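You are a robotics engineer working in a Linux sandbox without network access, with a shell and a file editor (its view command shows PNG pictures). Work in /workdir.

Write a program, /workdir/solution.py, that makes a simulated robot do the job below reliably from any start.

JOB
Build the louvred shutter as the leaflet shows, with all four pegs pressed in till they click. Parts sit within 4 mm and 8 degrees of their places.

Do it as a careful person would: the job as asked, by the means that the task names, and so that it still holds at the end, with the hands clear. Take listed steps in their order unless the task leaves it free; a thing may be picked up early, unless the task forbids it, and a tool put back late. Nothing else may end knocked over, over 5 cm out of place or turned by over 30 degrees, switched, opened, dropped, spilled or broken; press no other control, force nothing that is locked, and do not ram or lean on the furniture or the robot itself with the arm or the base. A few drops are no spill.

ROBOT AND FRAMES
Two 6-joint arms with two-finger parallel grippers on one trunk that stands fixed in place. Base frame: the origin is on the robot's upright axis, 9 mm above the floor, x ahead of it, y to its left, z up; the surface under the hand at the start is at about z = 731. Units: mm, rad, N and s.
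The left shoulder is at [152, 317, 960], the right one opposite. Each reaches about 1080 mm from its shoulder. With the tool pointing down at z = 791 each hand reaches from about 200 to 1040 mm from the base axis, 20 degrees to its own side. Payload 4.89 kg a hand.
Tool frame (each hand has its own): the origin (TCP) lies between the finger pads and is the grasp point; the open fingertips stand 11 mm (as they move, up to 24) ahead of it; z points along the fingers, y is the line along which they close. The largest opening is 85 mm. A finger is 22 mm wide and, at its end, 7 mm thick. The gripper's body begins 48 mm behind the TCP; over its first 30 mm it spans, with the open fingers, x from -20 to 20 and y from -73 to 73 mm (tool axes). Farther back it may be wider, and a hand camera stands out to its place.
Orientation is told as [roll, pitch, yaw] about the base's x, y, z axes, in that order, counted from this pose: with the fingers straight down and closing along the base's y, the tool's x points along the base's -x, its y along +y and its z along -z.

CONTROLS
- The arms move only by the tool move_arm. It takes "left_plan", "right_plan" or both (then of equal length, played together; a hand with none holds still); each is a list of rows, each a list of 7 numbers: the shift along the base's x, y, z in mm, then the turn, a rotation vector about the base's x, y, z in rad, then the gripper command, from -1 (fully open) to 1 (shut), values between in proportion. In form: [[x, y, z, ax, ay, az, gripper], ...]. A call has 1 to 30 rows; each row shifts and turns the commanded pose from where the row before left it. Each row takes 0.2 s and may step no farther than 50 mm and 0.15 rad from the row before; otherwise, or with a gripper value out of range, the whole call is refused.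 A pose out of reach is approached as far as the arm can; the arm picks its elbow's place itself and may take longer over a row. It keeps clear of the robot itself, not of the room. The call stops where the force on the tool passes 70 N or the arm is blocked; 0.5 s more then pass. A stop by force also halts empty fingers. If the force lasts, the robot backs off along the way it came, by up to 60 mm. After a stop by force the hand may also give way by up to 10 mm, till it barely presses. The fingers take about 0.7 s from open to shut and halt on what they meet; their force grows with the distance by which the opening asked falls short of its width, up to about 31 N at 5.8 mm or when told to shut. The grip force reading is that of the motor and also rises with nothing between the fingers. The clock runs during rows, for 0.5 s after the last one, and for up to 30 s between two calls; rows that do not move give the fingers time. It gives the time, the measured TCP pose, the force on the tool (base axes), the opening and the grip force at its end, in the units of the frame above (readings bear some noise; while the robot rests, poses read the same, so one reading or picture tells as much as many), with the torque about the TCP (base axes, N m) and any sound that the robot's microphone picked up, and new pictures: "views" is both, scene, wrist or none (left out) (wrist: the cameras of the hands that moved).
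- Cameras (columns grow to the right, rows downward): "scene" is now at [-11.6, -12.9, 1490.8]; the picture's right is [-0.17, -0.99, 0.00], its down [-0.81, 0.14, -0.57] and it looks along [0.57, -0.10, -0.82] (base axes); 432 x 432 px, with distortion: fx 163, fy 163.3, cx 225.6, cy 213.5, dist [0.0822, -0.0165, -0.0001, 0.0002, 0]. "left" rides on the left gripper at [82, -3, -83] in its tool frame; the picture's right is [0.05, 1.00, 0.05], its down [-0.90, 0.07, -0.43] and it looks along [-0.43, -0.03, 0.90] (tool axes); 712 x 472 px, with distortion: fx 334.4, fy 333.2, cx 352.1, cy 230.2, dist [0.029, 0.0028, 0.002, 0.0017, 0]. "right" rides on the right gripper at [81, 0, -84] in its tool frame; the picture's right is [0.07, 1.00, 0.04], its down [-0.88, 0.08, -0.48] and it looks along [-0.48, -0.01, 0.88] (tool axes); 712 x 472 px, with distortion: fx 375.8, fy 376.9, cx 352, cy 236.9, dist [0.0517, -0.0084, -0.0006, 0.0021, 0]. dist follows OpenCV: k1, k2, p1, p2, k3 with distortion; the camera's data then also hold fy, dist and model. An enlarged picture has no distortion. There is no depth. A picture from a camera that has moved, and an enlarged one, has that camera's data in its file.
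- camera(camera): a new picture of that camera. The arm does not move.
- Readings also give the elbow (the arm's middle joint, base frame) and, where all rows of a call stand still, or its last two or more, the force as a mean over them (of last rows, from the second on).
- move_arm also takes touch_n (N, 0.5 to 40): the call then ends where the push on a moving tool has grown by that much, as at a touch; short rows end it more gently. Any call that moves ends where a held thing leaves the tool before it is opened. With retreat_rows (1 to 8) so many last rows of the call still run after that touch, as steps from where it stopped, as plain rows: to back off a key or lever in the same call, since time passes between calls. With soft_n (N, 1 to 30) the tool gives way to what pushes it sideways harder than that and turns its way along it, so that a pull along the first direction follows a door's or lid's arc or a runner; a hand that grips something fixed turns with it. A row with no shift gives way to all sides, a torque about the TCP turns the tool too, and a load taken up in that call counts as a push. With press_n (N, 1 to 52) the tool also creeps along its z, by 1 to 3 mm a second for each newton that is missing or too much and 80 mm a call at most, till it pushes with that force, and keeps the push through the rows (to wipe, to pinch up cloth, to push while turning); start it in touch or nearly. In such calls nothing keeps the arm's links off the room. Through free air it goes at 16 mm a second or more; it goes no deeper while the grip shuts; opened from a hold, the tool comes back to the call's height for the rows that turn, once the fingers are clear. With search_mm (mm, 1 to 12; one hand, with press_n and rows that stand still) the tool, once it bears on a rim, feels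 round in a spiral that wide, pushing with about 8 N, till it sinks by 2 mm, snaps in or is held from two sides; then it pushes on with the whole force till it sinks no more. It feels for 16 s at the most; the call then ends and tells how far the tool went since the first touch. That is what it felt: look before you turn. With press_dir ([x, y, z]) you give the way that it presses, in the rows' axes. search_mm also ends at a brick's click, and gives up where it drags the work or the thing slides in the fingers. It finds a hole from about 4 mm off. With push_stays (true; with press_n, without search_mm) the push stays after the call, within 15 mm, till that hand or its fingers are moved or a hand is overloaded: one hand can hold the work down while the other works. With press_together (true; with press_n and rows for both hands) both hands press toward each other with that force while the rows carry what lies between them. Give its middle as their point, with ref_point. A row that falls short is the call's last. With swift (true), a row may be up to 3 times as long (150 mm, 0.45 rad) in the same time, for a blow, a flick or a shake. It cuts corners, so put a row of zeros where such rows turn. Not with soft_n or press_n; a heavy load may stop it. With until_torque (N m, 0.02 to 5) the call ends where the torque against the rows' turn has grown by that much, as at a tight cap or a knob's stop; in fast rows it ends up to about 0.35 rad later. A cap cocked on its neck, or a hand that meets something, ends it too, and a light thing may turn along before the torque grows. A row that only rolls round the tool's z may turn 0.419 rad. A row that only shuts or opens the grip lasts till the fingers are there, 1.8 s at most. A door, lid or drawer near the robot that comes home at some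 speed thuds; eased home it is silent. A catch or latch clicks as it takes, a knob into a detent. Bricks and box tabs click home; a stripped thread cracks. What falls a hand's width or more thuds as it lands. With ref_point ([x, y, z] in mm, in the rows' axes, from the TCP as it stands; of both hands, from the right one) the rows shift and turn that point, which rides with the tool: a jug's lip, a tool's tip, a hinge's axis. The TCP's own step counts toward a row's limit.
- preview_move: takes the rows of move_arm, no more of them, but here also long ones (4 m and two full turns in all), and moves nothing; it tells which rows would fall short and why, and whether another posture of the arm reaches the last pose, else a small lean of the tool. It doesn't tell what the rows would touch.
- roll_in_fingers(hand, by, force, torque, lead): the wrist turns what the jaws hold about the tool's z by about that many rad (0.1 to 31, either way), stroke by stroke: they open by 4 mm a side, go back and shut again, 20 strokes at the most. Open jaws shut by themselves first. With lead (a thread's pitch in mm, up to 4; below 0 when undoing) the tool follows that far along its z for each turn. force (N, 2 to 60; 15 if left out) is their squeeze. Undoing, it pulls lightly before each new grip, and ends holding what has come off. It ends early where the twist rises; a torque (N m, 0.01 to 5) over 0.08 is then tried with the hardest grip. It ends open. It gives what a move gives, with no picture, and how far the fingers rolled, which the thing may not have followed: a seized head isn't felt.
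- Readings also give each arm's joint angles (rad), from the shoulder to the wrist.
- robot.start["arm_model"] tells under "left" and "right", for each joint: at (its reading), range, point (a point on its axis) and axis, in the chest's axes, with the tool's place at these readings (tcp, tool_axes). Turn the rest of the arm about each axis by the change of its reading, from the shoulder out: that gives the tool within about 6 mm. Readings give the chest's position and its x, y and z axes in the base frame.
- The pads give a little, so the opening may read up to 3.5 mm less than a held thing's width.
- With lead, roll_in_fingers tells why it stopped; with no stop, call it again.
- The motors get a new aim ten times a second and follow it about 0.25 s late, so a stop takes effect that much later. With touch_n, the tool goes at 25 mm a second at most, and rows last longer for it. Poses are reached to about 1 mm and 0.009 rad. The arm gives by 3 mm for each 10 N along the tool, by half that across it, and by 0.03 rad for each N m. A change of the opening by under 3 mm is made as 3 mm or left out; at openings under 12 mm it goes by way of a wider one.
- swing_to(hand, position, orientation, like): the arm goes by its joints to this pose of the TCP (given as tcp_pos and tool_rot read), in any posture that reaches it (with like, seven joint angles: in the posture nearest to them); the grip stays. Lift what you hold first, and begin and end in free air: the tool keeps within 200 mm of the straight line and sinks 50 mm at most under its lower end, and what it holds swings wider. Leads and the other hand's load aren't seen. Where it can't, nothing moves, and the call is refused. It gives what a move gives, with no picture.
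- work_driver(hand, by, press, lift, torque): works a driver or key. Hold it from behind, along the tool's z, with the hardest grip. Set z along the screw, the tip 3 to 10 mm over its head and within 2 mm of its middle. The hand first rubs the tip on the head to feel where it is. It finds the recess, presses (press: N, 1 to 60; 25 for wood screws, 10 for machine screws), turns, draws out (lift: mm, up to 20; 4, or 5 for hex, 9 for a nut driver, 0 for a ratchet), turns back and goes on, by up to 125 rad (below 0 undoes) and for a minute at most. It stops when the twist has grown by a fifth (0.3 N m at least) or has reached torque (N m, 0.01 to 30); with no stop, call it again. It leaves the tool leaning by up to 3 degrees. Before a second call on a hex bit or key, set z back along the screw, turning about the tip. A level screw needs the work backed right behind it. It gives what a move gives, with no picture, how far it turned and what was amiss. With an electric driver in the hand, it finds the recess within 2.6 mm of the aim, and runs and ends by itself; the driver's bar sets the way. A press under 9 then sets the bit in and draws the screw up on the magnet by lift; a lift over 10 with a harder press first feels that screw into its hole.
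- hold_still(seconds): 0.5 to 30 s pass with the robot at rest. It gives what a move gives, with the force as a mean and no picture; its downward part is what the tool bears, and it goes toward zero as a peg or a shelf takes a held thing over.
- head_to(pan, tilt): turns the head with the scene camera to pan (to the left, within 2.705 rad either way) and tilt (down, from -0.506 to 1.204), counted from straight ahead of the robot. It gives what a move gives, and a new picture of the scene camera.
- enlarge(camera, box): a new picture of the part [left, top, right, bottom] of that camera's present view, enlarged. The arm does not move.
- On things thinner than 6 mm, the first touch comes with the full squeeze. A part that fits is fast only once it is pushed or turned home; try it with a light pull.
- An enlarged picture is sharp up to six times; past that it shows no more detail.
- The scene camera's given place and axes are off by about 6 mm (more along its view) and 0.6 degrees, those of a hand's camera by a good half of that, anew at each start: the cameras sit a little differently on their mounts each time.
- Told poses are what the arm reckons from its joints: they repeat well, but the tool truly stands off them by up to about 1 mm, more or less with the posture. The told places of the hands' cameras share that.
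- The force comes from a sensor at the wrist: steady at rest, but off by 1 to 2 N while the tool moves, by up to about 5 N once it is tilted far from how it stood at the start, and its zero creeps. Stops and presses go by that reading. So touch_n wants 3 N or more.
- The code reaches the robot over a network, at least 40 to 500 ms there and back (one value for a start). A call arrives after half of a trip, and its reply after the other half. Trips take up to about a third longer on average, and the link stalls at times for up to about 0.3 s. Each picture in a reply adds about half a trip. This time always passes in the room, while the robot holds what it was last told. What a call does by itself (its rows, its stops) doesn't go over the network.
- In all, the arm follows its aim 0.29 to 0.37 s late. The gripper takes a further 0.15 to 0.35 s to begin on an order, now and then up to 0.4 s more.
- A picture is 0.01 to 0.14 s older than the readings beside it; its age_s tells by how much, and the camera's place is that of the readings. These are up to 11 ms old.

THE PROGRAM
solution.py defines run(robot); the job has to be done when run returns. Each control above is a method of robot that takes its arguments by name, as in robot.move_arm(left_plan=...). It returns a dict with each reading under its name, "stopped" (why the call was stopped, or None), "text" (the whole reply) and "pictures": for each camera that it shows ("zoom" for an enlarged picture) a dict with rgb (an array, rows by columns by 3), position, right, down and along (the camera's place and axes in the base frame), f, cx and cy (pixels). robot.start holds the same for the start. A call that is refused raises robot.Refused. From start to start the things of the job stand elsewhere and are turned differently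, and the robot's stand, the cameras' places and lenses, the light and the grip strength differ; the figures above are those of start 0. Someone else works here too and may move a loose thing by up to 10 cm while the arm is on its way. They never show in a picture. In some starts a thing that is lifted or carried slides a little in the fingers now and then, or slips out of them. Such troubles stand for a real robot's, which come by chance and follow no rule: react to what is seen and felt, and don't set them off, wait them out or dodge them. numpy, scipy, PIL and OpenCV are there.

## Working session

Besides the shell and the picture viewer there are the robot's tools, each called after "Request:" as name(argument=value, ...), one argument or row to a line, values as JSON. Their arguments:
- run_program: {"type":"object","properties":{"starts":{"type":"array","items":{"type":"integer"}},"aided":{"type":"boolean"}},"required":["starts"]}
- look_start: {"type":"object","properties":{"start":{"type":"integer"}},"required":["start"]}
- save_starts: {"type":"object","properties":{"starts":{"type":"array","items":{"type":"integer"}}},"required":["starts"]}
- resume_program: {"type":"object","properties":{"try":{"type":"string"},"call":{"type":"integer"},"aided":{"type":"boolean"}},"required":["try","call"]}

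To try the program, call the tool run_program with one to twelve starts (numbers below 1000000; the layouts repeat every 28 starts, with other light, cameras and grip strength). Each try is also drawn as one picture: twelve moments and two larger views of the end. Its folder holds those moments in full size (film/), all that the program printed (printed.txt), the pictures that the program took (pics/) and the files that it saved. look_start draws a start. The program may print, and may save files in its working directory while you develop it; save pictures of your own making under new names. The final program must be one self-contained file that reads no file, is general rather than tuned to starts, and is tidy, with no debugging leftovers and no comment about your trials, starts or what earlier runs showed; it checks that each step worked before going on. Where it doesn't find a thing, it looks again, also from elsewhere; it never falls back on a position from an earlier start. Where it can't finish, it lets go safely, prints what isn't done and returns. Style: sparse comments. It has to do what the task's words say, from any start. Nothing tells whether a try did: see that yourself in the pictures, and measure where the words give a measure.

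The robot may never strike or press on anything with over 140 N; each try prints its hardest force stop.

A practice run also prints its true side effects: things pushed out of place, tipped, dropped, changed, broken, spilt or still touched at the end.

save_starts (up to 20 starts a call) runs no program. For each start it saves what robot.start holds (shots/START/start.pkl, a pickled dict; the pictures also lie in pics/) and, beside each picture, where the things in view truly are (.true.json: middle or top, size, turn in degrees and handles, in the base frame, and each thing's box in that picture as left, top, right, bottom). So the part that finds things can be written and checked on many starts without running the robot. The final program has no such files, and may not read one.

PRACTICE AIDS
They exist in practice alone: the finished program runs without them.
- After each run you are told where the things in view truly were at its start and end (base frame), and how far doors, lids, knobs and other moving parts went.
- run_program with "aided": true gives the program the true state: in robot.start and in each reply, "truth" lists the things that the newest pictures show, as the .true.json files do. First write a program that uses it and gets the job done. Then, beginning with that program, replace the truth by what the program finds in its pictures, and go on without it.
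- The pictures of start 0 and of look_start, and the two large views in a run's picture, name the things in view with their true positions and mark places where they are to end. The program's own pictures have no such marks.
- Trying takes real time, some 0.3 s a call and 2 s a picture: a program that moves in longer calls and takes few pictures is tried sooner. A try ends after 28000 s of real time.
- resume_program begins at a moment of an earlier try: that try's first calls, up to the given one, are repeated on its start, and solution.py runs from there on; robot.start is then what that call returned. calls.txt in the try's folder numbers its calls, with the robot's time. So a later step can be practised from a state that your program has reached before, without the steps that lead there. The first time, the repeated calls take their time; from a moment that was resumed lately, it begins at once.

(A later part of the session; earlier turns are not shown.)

Request:
run_program(
  starts=[112,113,114,115,116,117,118,119,120,121,122,123],
  aided=true,
)

```text
start 112: the program ran to its end; ended at 97 s after 59 calls; force stops 0; side effects: none; picture: runs/009_start112/film.png
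truly, at the start (base frame, mm): white shutter frame middle [745.0, -117.0, 766.0], turned -104.0 degrees; teal slat middle [861.0, 320.0, 773.0], turned 83.0 degrees; teal slat middle [856.0, 285.0, 773.0], turned 83.0 degrees; teal slat middle [852.0, 249.0, 773.0], turned 83.0 degrees; teal slat middle [847.0, 213.0, 773.0], turned 83.0 degrees; teal slat middle [842.0, 177.0, 773.0], turned 83.0 degrees; teal slat middle [838.0, 142.0, 773.0], turned 83.0 degrees; teal slat middle [833.0, 106.0, 773.0], turned 83.0 degrees; teal slat middle [829.0, 70.0, 773.0], turned 83.0 degrees; white cover strip middle [720.0, -363.0, 767.0], turned 162.0 degrees; white cover strip middle [726.0, -441.0, 767.0], turned 168.0 degrees; wooden peg middle [882.0, -545.0, 751.0], turned -158.0 degrees; wooden peg middle [664.0, -493.0, 774.0], turned -67.0 degrees; wooden peg middle [721.0, -513.0, 774.0], turned 133.0 degrees; wooden peg middle [537.0, -420.0, 751.0], turned 125.0 degrees; peg board middle [710.0, -451.0, 761.0], turned -109.0 degrees
truly, at the end (base frame, mm): white shutter frame middle [745.0, -117.0, 766.0], turned -104.0 degrees; teal slat middle [861.0, 320.0, 773.0], turned 83.0 degrees; teal slat middle [856.0, 285.0, 773.0], turned 83.0 degrees; teal slat middle [852.0, 249.0, 773.0], turned 83.0 degrees; teal slat middle [847.0, 213.0, 773.0], turned 83.0 degrees; teal slat middle [842.0, 177.0, 773.0], turned 83.0 degrees; teal slat middle [838.0, 142.0, 773.0], turned 83.0 degrees; teal slat middle [833.0, 106.0, 773.0], turned 83.0 degrees; teal slat middle [829.0, 70.0, 773.0], turned 83.0 degrees; white cover strip middle [720.0, -363.0, 767.0], turned 162.0 degrees; white cover strip middle [726.0, -441.0, 767.0], turned 168.0 degrees; wooden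 peg middle [664.0, -493.0, 774.0], turned -67.0 degrees; wooden peg middle [721.0, -513.0, 774.0], turned 133.0 degrees; wooden peg middle [537.0, -420.0, 751.0], turned 125.0 degrees
{} True

start 113: the program ran to its end; ended at 112 s after 59 calls; force stops 0; side effects: none; picture: runs/009_start113/film.png
truly, at the start (base frame, mm): white shutter frame middle [887.0, 226.0, 754.0], turned -79.0 degrees; teal slat middle [715.0, 670.0, 761.0], turned 121.0 degrees; teal slat middle [734.0, 639.0, 761.0], turned 121.0 degrees; teal slat middle [752.0, 609.0, 761.0], turned 121.0 degrees; teal slat middle [771.0, 578.0, 761.0], turned 121.0 degrees; teal slat middle [789.0, 547.0, 761.0], turned 121.0 degrees; teal slat middle [808.0, 516.0, 761.0], turned 121.0 degrees; teal slat middle [826.0, 485.0, 761.0], turned 121.0 degrees; teal slat middle [844.0, 454.0, 761.0], turned 121.0 degrees; white cover strip middle [910.0, -16.0, 755.0], turned -168.0 degrees; white cover strip middle [914.0, -89.0, 755.0], turned -175.0 degrees; wooden peg middle [968.0, -214.0, 739.0], turned -99.0 degrees; wooden peg middle [901.0, -178.0, 763.0], turned -23.0 degrees; wooden peg middle [963.0, -148.0, 763.0], turned -58.0 degrees; wooden peg middle [740.0, -11.0, 739.0], turned -119.0 degrees; slat board middle [780.0, 562.0, 743.0], turned -59.0 degrees
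truly, at the end (base frame, mm): white shutter frame middle [887.0, 226.0, 754.0], turned -79.0 degrees; teal slat middle [715.0, 670.0, 761.0], turned 121.0 degrees; teal slat middle [734.0, 639.0, 761.0], turned 121.0 degrees; teal slat middle [752.0, 609.0, 761.0], turned 121.0 degrees; teal slat middle [771.0, 578.0, 761.0], turned 121.0 degrees; teal slat middle [789.0, 547.0, 761.0], turned 121.0 degrees; teal slat middle [808.0, 516.0, 761.0], turned 121.0 degrees; teal slat middle [826.0, 485.0, 761.0], turned 121.0 degrees; teal slat middle [844.0, 454.0, 761.0], turned 121.0 degrees; white cover strip middle [910.0, -16.0, 755.0], turned -168.0 degrees; white cover strip middle [914.0, -89.0, 755.0], turned -175.0 degrees; wooden peg middle [968.0, -214.0, 739.0], turned -99.0 degrees; wooden peg middle [740.0, -11.0, 739.0], turned -119.0 degrees
stopped in row 14 (right hand): the arm was blocked (forearm on something outside); the commanded pose is now the measured one
stopped in row 17 (right hand): the arm was blocked; the commanded pose is now the measured one
{} True

start 114: the program ran to its end; ended at 114 s after 59 calls; force stops 0; side effects: none; picture: runs/009_start114/film.png
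truly, at the start (base frame, mm): white shutter frame middle [844.0, -66.0, 772.0], turned -99.0 degrees; teal slat middle [694.0, -328.0, 779.0], turned 166.0 degrees; teal slat middle [729.0, -337.0, 779.0], turned 166.0 degrees; teal slat middle [764.0, -346.0, 779.0], turned 166.0 degrees; teal slat middle [799.0, -355.0, 779.0], turned 166.0 degrees; teal slat middle [834.0, -364.0, 779.0], turned 166.0 degrees; teal slat middle [868.0, -373.0, 779.0], turned 166.0 degrees; teal slat middle [903.0, -382.0, 779.0], turned 166.0 degrees; teal slat middle [938.0, -391.0, 779.0], turned 166.0 degrees; white cover strip middle [1001.0, 226.0, 773.0], turned 72.0 degrees; white cover strip middle [930.0, 269.0, 773.0], turned 74.0 degrees; wooden peg middle [837.0, 319.0, 767.0], turned 153.0 degrees; wooden peg middle [878.0, 316.0, 781.0], turned 144.0 degrees; wooden peg middle [861.0, 259.0, 781.0], turned 30.0 degrees; wooden peg middle [765.0, -447.0, 767.0], turned -142.0 degrees; peg board middle [922.0, 272.0, 767.0], turned 164.0 degrees
truly, at the end (base frame, mm): white shutter frame middle [844.0, -66.0, 772.0], turned -99.0 degrees; teal slat middle [694.0, -328.0, 779.0], turned 166.0 degrees; teal slat middle [729.0, -337.0, 779.0], turned 166.0 degrees; teal slat middle [764.0, -346.0, 779.0], turned 166.0 degrees; teal slat middle [799.0, -355.0, 779.0], turned 166.0 degrees; teal slat middle [834.0, -364.0, 779.0], turned 166.0 degrees; teal slat middle [868.0, -373.0, 779.0], turned 166.0 degrees; white cover strip middle [1001.0, 226.0, 773.0], turned 72.0 degrees; white cover strip middle [930.0, 269.0, 773.0], turned 74.0 degrees; wooden peg middle [837.0, 319.0, 767.0], turned 153.0 degrees; wooden peg middle [878.0, 316.0, 781.0], turned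 144.0 degrees; wooden peg middle [861.0, 259.0, 781.0], turned 30.0 degrees; wooden peg middle [765.0, -447.0, 767.0], turned -142.0 degrees
{} True

start 115: the program ran to its end; ended at 93 s after 59 calls; force stops 0; side effects: none; picture: runs/009_start115/film.png
truly, at the start (base frame, mm): white shutter frame middle [734.0, 147.0, 761.0], turned -79.0 degrees; teal slat middle [686.0, -151.0, 768.0], turned -176.0 degrees; teal slat middle [721.0, -149.0, 768.0], turned -176.0 degrees; teal slat middle [757.0, -146.0, 768.0], turned -176.0 degrees; teal slat middle [793.0, -144.0, 768.0], turned -176.0 degrees; teal slat middle [829.0, -142.0, 768.0], turned -176.0 degrees; teal slat middle [865.0, -140.0, 768.0], turned -176.0 degrees; teal slat middle [901.0, -137.0, 768.0], turned -176.0 degrees; teal slat middle [937.0, -135.0, 768.0], turned -176.0 degrees; white cover strip middle [777.0, 487.0, 762.0], turned 84.0 degrees; white cover strip middle [706.0, 478.0, 762.0], turned 81.0 degrees; wooden peg middle [652.0, 531.0, 770.0], turned 174.0 degrees; wooden peg middle [646.0, 471.0, 770.0], turned -82.0 degrees; peg board middle [704.0, 495.0, 756.0], turned 174.0 degrees; slat board middle [811.0, -143.0, 750.0], turned 4.0 degrees
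truly, at the end (base frame, mm): white shutter frame middle [734.0, 147.0, 761.0], turned -79.0 degrees; teal slat middle [901.0, -137.0, 768.0], turned -176.0 degrees; teal slat middle [937.0, -135.0, 768.0], turned -176.0 degrees; white cover strip middle [777.0, 487.0, 762.0], turned 84.0 degrees; white cover strip middle [706.0, 478.0, 762.0], turned 81.0 degrees; wooden peg middle [652.0, 531.0, 770.0], turned 174.0 degrees; wooden peg middle [646.0, 471.0, 770.0], turned -82.0 degrees; wooden peg middle [983.0, -148.0, 746.0], turned -113.0 degrees; peg board middle [704.0, 495.0, 756.0], turned 174.0 degrees
{} True

start 116: the program ran to its end; ended at 99 s after 64 calls; force stops 0; side effects: none; picture: runs/009_start116/film.png
truly, at the start (base frame, mm): white shutter frame middle [764.0, -315.0, 760.0], turned -109.0 degrees; teal slat middle [863.0, 145.0, 767.0], turned 72.0 degrees; teal slat middle [852.0, 111.0, 767.0], turned 72.0 degrees; teal slat middle [841.0, 76.0, 767.0], turned 72.0 degrees; teal slat middle [830.0, 42.0, 767.0], turned 72.0 degrees; teal slat middle [819.0, 8.0, 767.0], turned 72.0 degrees; teal slat middle [808.0, -27.0, 767.0], turned 72.0 degrees; teal slat middle [797.0, -61.0, 767.0], turned 72.0 degrees; teal slat middle [787.0, -95.0, 767.0], turned 72.0 degrees; white cover strip middle [700.0, -524.0, 761.0], turned -26.0 degrees; white cover strip middle [652.0, -589.0, 761.0], turned 162.0 degrees; wooden peg middle [566.0, -370.0, 745.0], turned 154.0 degrees; wooden peg middle [609.0, -646.0, 768.0], turned 59.0 degrees; wooden peg middle [670.0, -653.0, 769.0], turned 80.0 degrees; wooden peg middle [560.0, -420.0, 745.0], turned -108.0 degrees; peg board middle [667.0, -591.0,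 755.0], turned -116.0 degrees
truly, at the end (base frame, mm): white shutter frame middle [764.0, -315.0, 760.0], turned -109.0 degrees; teal slat middle [863.0, 145.0, 767.0], turned 72.0 degrees; teal slat middle [852.0, 111.0, 767.0], turned 72.0 degrees; teal slat middle [841.0, 76.0, 767.0], turned 72.0 degrees; teal slat middle [830.0, 42.0, 767.0], turned 72.0 degrees; teal slat middle [819.0, 8.0, 767.0], turned 72.0 degrees; teal slat middle [808.0, -27.0, 767.0], turned 72.0 degrees; teal slat middle [797.0, -61.0, 767.0], turned 72.0 degrees; teal slat middle [787.0, -95.0, 767.0], turned 72.0 degrees; white cover strip middle [700.0, -524.0, 761.0], turned -26.0 degrees; white cover strip middle [652.0, -589.0, 761.0], turned 162.0 degrees; wooden peg middle [566.0, -370.0, 745.0], turned 154.0 degrees; wooden peg middle [609.0, -646.0, 768.0], turned 59.0 degrees; wooden peg middle [670.0, -653.0, 769.0], turned 80.0 degrees; wooden peg middle [560.0, -420.0, 745.0], turned -108.0 degrees; peg board middle [667.0, -591.0, 755.0], turned -116.0 degrees
{} True

start 117: the program ran to its end; ended at 104 s after 59 calls; force stops 0; side effects: none; picture: runs/009_start117/film.png
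truly, at the start (base frame, mm): white shutter frame middle [795.0, -71.0, 768.0], turned -86.0 degrees; teal slat middle [781.0, 405.0, 775.0], turned 81.0 degrees; teal slat middle [775.0, 370.0, 775.0], turned 81.0 degrees; teal slat middle [769.0, 334.0, 775.0], turned 81.0 degrees; teal slat middle [763.0, 298.0, 775.0], turned 81.0 degrees; teal slat middle [758.0, 263.0, 775.0], turned 81.0 degrees; teal slat middle [752.0, 227.0, 775.0], turned 81.0 degrees; teal slat middle [746.0, 192.0, 775.0], turned 81.0 degrees; teal slat middle [740.0, 156.0, 775.0], turned 81.0 degrees; white cover strip middle [709.0, -272.0, 769.0], turned 166.0 degrees; white cover strip middle [750.0, -363.0, 769.0], turned 179.0 degrees; wooden peg middle [631.0, -438.0, 763.0], turned -56.0 degrees; wooden peg middle [732.0, -410.0, 777.0], turned -72.0 degrees; wooden peg middle [792.0, -407.0, 777.0], turned 126.0 degrees; wooden peg middle [800.0, -481.0, 753.0], turned 121.0 degrees; peg board middle [759.0, -354.0, 763.0], turned -87.0 degrees
truly, at the end (base frame, mm): white shutter frame middle [795.0, -71.0, 768.0], turned -86.0 degrees; teal slat middle [781.0, 405.0, 775.0], turned 81.0 degrees; teal slat middle [775.0, 370.0, 775.0], turned 81.0 degrees; teal slat middle [769.0, 334.0, 775.0], turned 81.0 degrees; teal slat middle [763.0, 298.0, 775.0], turned 81.0 degrees; teal slat middle [758.0, 263.0, 775.0], turned 81.0 degrees; teal slat middle [752.0, 227.0, 775.0], turned 81.0 degrees; teal slat middle [746.0, 192.0, 775.0], turned 81.0 degrees; teal slat middle [740.0, 156.0, 775.0], turned 81.0 degrees; white cover strip middle [750.0, -363.0, 769.0], turned 179.0 degrees; wooden peg middle [631.0, -438.0, 763.0], turned -56.0 degrees; wooden peg middle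 [732.0, -410.0, 777.0], turned -72.0 degrees; wooden peg middle [792.0, -407.0, 777.0], turned 126.0 degrees; wooden peg middle [800.0, -481.0, 753.0], turned 121.0 degrees
{} True

start 118: the program ran to its end; ended at 120 s after 63 calls; force stops 0; side effects: none; picture: runs/009_start118/film.png
truly, at the start (base frame, mm): white shutter frame middle [807.0, -14.0, 764.0], turned -72.0 degrees; teal slat middle [725.0, 445.0, 771.0], turned 109.0 degrees; teal slat middle [736.0, 411.0, 771.0], turned 109.0 degrees; teal slat middle [748.0, 377.0, 771.0], turned 109.0 degrees; teal slat middle [760.0, 343.0, 771.0], turned 109.0 degrees; teal slat middle [771.0, 309.0, 771.0], turned 109.0 degrees; teal slat middle [783.0, 275.0, 771.0], turned 109.0 degrees; teal slat middle [795.0, 241.0, 771.0], turned 109.0 degrees; teal slat middle [806.0, 207.0, 771.0], turned 109.0 degrees; white cover strip middle [851.0, -261.0, 765.0], turned -157.0 degrees; white cover strip middle [864.0, -324.0, 765.0], turned -159.0 degrees; wooden peg middle [761.0, -429.0, 752.0], turned -165.0 degrees; wooden peg middle [878.0, -392.0, 772.0], turned 115.0 degrees; slat board middle [765.0, 326.0, 753.0], turned -71.0 degrees
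truly, at the end (base frame, mm): white shutter frame middle [807.0, -14.0, 764.0], turned -72.0 degrees; teal slat middle [725.0, 445.0, 771.0], turned 109.0 degrees; teal slat middle [736.0, 411.0, 771.0], turned 109.0 degrees; teal slat middle [748.0, 377.0, 771.0], turned 109.0 degrees; teal slat middle [760.0, 343.0, 771.0], turned 109.0 degrees; teal slat middle [771.0, 309.0, 771.0], turned 109.0 degrees; teal slat middle [783.0, 275.0, 771.0], turned 109.0 degrees; teal slat middle [795.0, 241.0, 771.0], turned 109.0 degrees; teal slat middle [806.0, 207.0, 771.0], turned 109.0 degrees; white cover strip middle [864.0, -324.0, 765.0], turned -159.0 degrees; wooden peg middle [761.0, -429.0, 752.0], turned -165.0 degrees; wooden peg middle [878.0, -392.0, 772.0], turned 115.0 degrees; wooden peg middle [941.0, -393.0, 771.0], turned 1.0 degrees; wooden peg middle [999.0, -28.0, 749.0], turned -139.0 degrees
{} True

start 119: the program ran to its end; ended at 109 s after 59 calls; force stops 0; side effects: none; picture: runs/009_start119/film.png
truly, at the start (base frame, mm): white shutter frame middle [830.0, -34.0, 766.0], turned -169.0 degrees; teal slat middle [742.0, 445.0, 773.0], turned 100.0 degrees; teal slat middle [748.0, 409.0, 773.0], turned 100.0 degrees; teal slat middle [755.0, 374.0, 773.0], turned 100.0 degrees; teal slat middle [761.0, 338.0, 773.0], turned 100.0 degrees; teal slat middle [768.0, 303.0, 773.0], turned 100.0 degrees; teal slat middle [764.0, 265.0, 773.0], turned 100.0 degrees; teal slat middle [781.0, 232.0, 773.0], turned 100.0 degrees; teal slat middle [787.0, 197.0, 773.0], turned 100.0 degrees; white cover strip middle [874.0, -245.0, 767.0], turned -159.0 degrees; white cover strip middle [890.0, -327.0, 767.0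], turned 17.0 degrees; wooden peg middle [799.0, -499.0, 750.0], turned -174.0 degrees; wooden peg middle [907.0, -386.0, 774.0], turned -10.0 degrees; wooden peg middle [739.0, -227.0, 751.0], turned -87.0 degrees; slat board middle [765.0, 321.0, 755.0], turned -80.0 degrees; folded red t-shirt middle [627.0, 697.0, 774.0], turned -75.0 degrees
truly, at the end (base frame, mm): white shutter frame middle [830.0, -34.0, 766.0], turned -169.0 degrees; teal slat middle [742.0, 445.0, 773.0], turned 100.0 degrees; teal slat middle [748.0, 409.0, 773.0], turned 100.0 degrees; teal slat middle [755.0, 374.0, 773.0], turned 100.0 degrees; teal slat middle [761.0, 338.0, 773.0], turned 100.0 degrees; teal slat middle [768.0, 303.0, 773.0], turned 100.0 degrees; teal slat middle [764.0, 265.0, 773.0], turned 100.0 degrees; teal slat middle [781.0, 232.0, 773.0], turned 100.0 degrees; teal slat middle [787.0, 197.0, 773.0], turned 100.0 degrees; white cover strip middle [874.0, -245.0, 767.0], turned -159.0 degrees; white cover strip middle [890.0, -327.0, 767.0], turned 17.0 degrees; wooden peg middle [799.0, -499.0, 750.0], turned -174.0 degrees; wooden peg middle [739.0, -227.0, 751.0], turned -87.0 degrees; folded red t-shirt middle [639.0, 692.0, 753.0], turned -78.0 degrees
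{} True

start 120: the program ran to its end; ended at 102 s after 63 calls; force stops 0; side effects: none; picture: runs/009_start120/film.png
truly, at the start (base frame, mm): white shutter frame middle [765.0, -219.0, 763.0], turned -92.0 degrees; teal slat middle [846.0, 248.0, 770.0], turned 86.0 degrees; teal slat middle [844.0, 212.0, 770.0], turned 86.0 degrees; teal slat middle [842.0, 176.0, 770.0], turned 86.0 degrees; teal slat middle [839.0, 140.0, 770.0], turned 86.0 degrees; teal slat middle [837.0, 105.0, 770.0], turned 86.0 degrees; teal slat middle [835.0, 69.0, 770.0], turned 86.0 degrees; teal slat middle [832.0, 33.0, 770.0], turned 86.0 degrees; teal slat middle [830.0, -3.0, 770.0], turned 86.0 degrees; white cover strip middle [761.0, -446.0, 764.0], turned -11.0 degrees; white cover strip middle [722.0, -518.0, 764.0], turned 177.0 degrees; wooden peg middle [545.0, -568.0, 747.0], turned -5.0 degrees; wooden peg middle [704.0, -601.0, 770.0], turned -116.0 degrees; slat board middle [838.0, 123.0, 752.0], turned -94.0 degrees
truly, at the end (base frame, mm): white shutter frame middle [765.0, -219.0, 763.0], turned -92.0 degrees; teal slat middle [846.0, 248.0, 770.0], turned 86.0 degrees; teal slat middle [844.0, 212.0, 770.0], turned 86.0 degrees; teal slat middle [842.0, 176.0, 770.0], turned 86.0 degrees; teal slat middle [839.0, 140.0, 770.0], turned 86.0 degrees; teal slat middle [837.0, 105.0, 770.0], turned 86.0 degrees; teal slat middle [835.0, 69.0, 770.0], turned 86.0 degrees; teal slat middle [832.0, 33.0, 770.0], turned 86.0 degrees; teal slat middle [830.0, -3.0, 770.0], turned 86.0 degrees; white cover strip middle [761.0, -446.0, 764.0], turned -11.0 degrees; white cover strip middle [722.0, -518.0, 764.0], turned 177.0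 degrees; wooden peg middle [545.0, -568.0, 747.0], turned -5.0 degrees; wooden peg middle [748.0, -566.0, 771.0], turned -63.0 degrees; wooden peg middle [853.0, -598.0, 757.0], turned -176.0 degrees
{} True

start 121: the program ran to its end; ended at 89 s after 59 calls; force stops 0; side effects: none; picture: runs/009_start121/film.png
truly, at the start (base frame, mm): white shutter frame middle [888.0, -63.0, 765.0], turned -104.0 degrees; teal slat middle [967.0, 401.0, 772.0], turned 71.0 degrees; teal slat middle [955.0, 367.0, 772.0], turned 71.0 degrees; teal slat middle [944.0, 333.0, 772.0], turned 71.0 degrees; teal slat middle [932.0, 299.0, 772.0], turned 71.0 degrees; teal slat middle [920.0, 265.0, 772.0], turned 71.0 degrees; teal slat middle [908.0, 231.0, 772.0], turned 71.0 degrees; teal slat middle [897.0, 197.0, 772.0], turned 71.0 degrees; teal slat middle [885.0, 163.0, 772.0], turned 71.0 degrees; white cover strip middle [836.0, -267.0, 766.0], turned 165.0 degrees; white cover strip middle [810.0, -336.0, 766.0], turned 164.0 degrees; wooden peg middle [803.0, -476.0, 750.0], turned 119.0 degrees; wooden peg middle [780.0, -419.0, 771.0], turned 22.0 degrees; wooden peg middle [841.0, -407.0, 773.0], turned -101.0 degrees; wooden peg middle [660.0, -354.0, 750.0], turned 55.0 degrees; peg board middle [822.0, -347.0, 760.0], turned -101.0 degrees
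truly, at the end (base frame, mm): white shutter frame middle [888.0, -63.0, 765.0], turned -104.0 degrees; teal slat middle [967.0, 401.0, 772.0], turned 71.0 degrees; teal slat middle [955.0, 367.0, 772.0], turned 71.0 degrees; teal slat middle [944.0, 333.0, 772.0], turned 71.0 degrees; teal slat middle [932.0, 299.0, 772.0], turned 71.0 degrees; teal slat middle [920.0, 265.0, 772.0], turned 71.0 degrees; teal slat middle [908.0, 231.0, 772.0], turned 71.0 degrees; teal slat middle [897.0, 197.0, 772.0], turned 71.0 degrees; teal slat middle [885.0, 163.0, 772.0], turned 71.0 degrees; white cover strip middle [836.0, -267.0, 766.0], turned 165.0 degrees; white cover strip middle [810.0, -336.0, 766.0], turned 164.0 degrees; wooden peg middle [803.0, -476.0, 750.0], turned 119.0 degrees; wooden peg middle [780.0, -419.0, 771.0], turned 22.0 degrees; wooden peg middle [841.0, -407.0, 773.0], turned -101.0 degrees; wooden peg middle [660.0, -354.0, 750.0], turned 55.0 degrees
{} True

start 122: the program ran to its end; ended at 95 s after 59 calls; force stops 0; side effects: none; picture: runs/009_start122/film.png
truly, at the start (base frame, mm): white shutter frame middle [812.0, -49.0, 763.0], turned -84.0 degrees; teal slat middle [823.0, 414.0, 770.0], turned 90.0 degrees; teal slat middle [823.0, 378.0, 770.0], turned 90.0 degrees; teal slat middle [824.0, 342.0, 770.0], turned 90.0 degrees; teal slat middle [824.0, 306.0, 770.0], turned 90.0 degrees; teal slat middle [824.0, 270.0, 770.0], turned 90.0 degrees; teal slat middle [825.0, 234.0, 770.0], turned 90.0 degrees; teal slat middle [825.0, 198.0, 770.0], turned 90.0 degrees; teal slat middle [825.0, 162.0, 770.0], turned 90.0 degrees; white cover strip middle [855.0, -277.0, 764.0], turned 6.0 degrees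; white cover strip middle [855.0, -347.0, 764.0], turned -176.0 degrees; wooden peg middle [835.0, -471.0, 748.0], turned 159.0 degrees; wooden peg middle [838.0, -409.0, 771.0], turned -23.0 degrees; wooden peg middle [898.0, -402.0, 771.0], turned -2.0 degrees; wooden peg middle [992.0, -489.0, 748.0], turned -163.0 degrees; peg board middle [863.0, -351.0, 758.0], turned -84.0 degrees
truly, at the end (base frame, mm): white shutter frame middle [812.0, -49.0, 763.0], turned -84.0 degrees; teal slat middle [823.0, 414.0, 770.0], turned 90.0 degrees; teal slat middle [823.0, 378.0, 770.0], turned 90.0 degrees; teal slat middle [824.0, 342.0, 770.0], turned 90.0 degrees; teal slat middle [824.0, 306.0, 770.0], turned 90.0 degrees; teal slat middle [824.0, 270.0, 770.0], turned 90.0 degrees; teal slat middle [825.0, 234.0, 770.0], turned 90.0 degrees; teal slat middle [825.0, 198.0, 770.0], turned 90.0 degrees; teal slat middle [825.0, 162.0, 770.0], turned 90.0 degrees; white cover strip middle [855.0, -347.0, 764.0], turned -176.0 degrees; wooden peg middle [835.0, -471.0, 748.0], turned 159.0 degrees; wooden peg middle [838.0, -409.0, 771.0], turned -23.0 degrees; wooden peg middle [898.0, -402.0, 771.0], turned -2.0 degrees; wooden peg middle [992.0, -489.0, 748.0], turned -163.0 degrees
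{} True

start 123: the program ran to its end; ended at 100 s after 59 calls; force stops 0; side effects: none; picture: runs/009_start123/film.png
truly, at the start (base frame, mm): white shutter frame middle [741.0, 91.0, 759.0], turned 94.0 degrees; teal slat middle [655.0, 554.0, 766.0], turned 117.0 degrees; teal slat middle [671.0, 522.0, 766.0], turned 117.0 degrees; teal slat middle [688.0, 490.0, 766.0], turned 117.0 degrees; teal slat middle [704.0, 458.0, 766.0], turned 117.0 degrees; teal slat middle [721.0, 426.0, 766.0], turned 117.0 degrees; teal slat middle [737.0, 394.0, 766.0], turned 117.0 degrees; teal slat middle [754.0, 362.0, 766.0], turned 117.0 degrees; teal slat middle [770.0, 329.0, 766.0], turned 117.0 degrees; white cover strip middle [831.0, -111.0, 760.0], turned -168.0 degrees; white cover strip middle [840.0, -191.0, 760.0], turned 6.0 degrees; wooden peg middle [726.0, -341.0, 744.0], turned -174.0 degrees; wooden peg middle [814.0, -256.0, 767.0], turned -125.0 degrees; wooden peg middle [874.0, -252.0, 767.0], turned -92.0 degrees; wooden peg middle [995.0, -228.0, 748.0], turned -12.0 degrees; slat board middle [713.0, 442.0, 748.0], turned -63.0 degrees
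truly, at the end (base frame, mm): white shutter frame middle [741.0, 91.0, 759.0], turned 94.0 degrees; teal slat middle [655.0, 554.0, 766.0], turned 117.0 degrees; teal slat middle [671.0, 522.0, 766.0], turned 117.0 degrees; teal slat middle [688.0, 490.0, 766.0], turned 117.0 degrees; teal slat middle [704.0, 458.0, 766.0], turned 117.0 degrees; teal slat middle [721.0, 426.0, 766.0], turned 117.0 degrees; teal slat middle [737.0, 394.0, 766.0], turned 117.0 degrees; teal slat middle [754.0, 362.0, 766.0], turned 117.0 degrees; teal slat middle [770.0, 329.0, 766.0], turned 117.0 degrees; white cover strip middle [840.0, -191.0, 760.0], turned 6.0 degrees; wooden peg middle [995.0, -228.0, 748.0], turned -12.0 degrees; folded red t-shirt middle [618.0, 823.0, 746.0], turned -82.0 degrees
{} True
```

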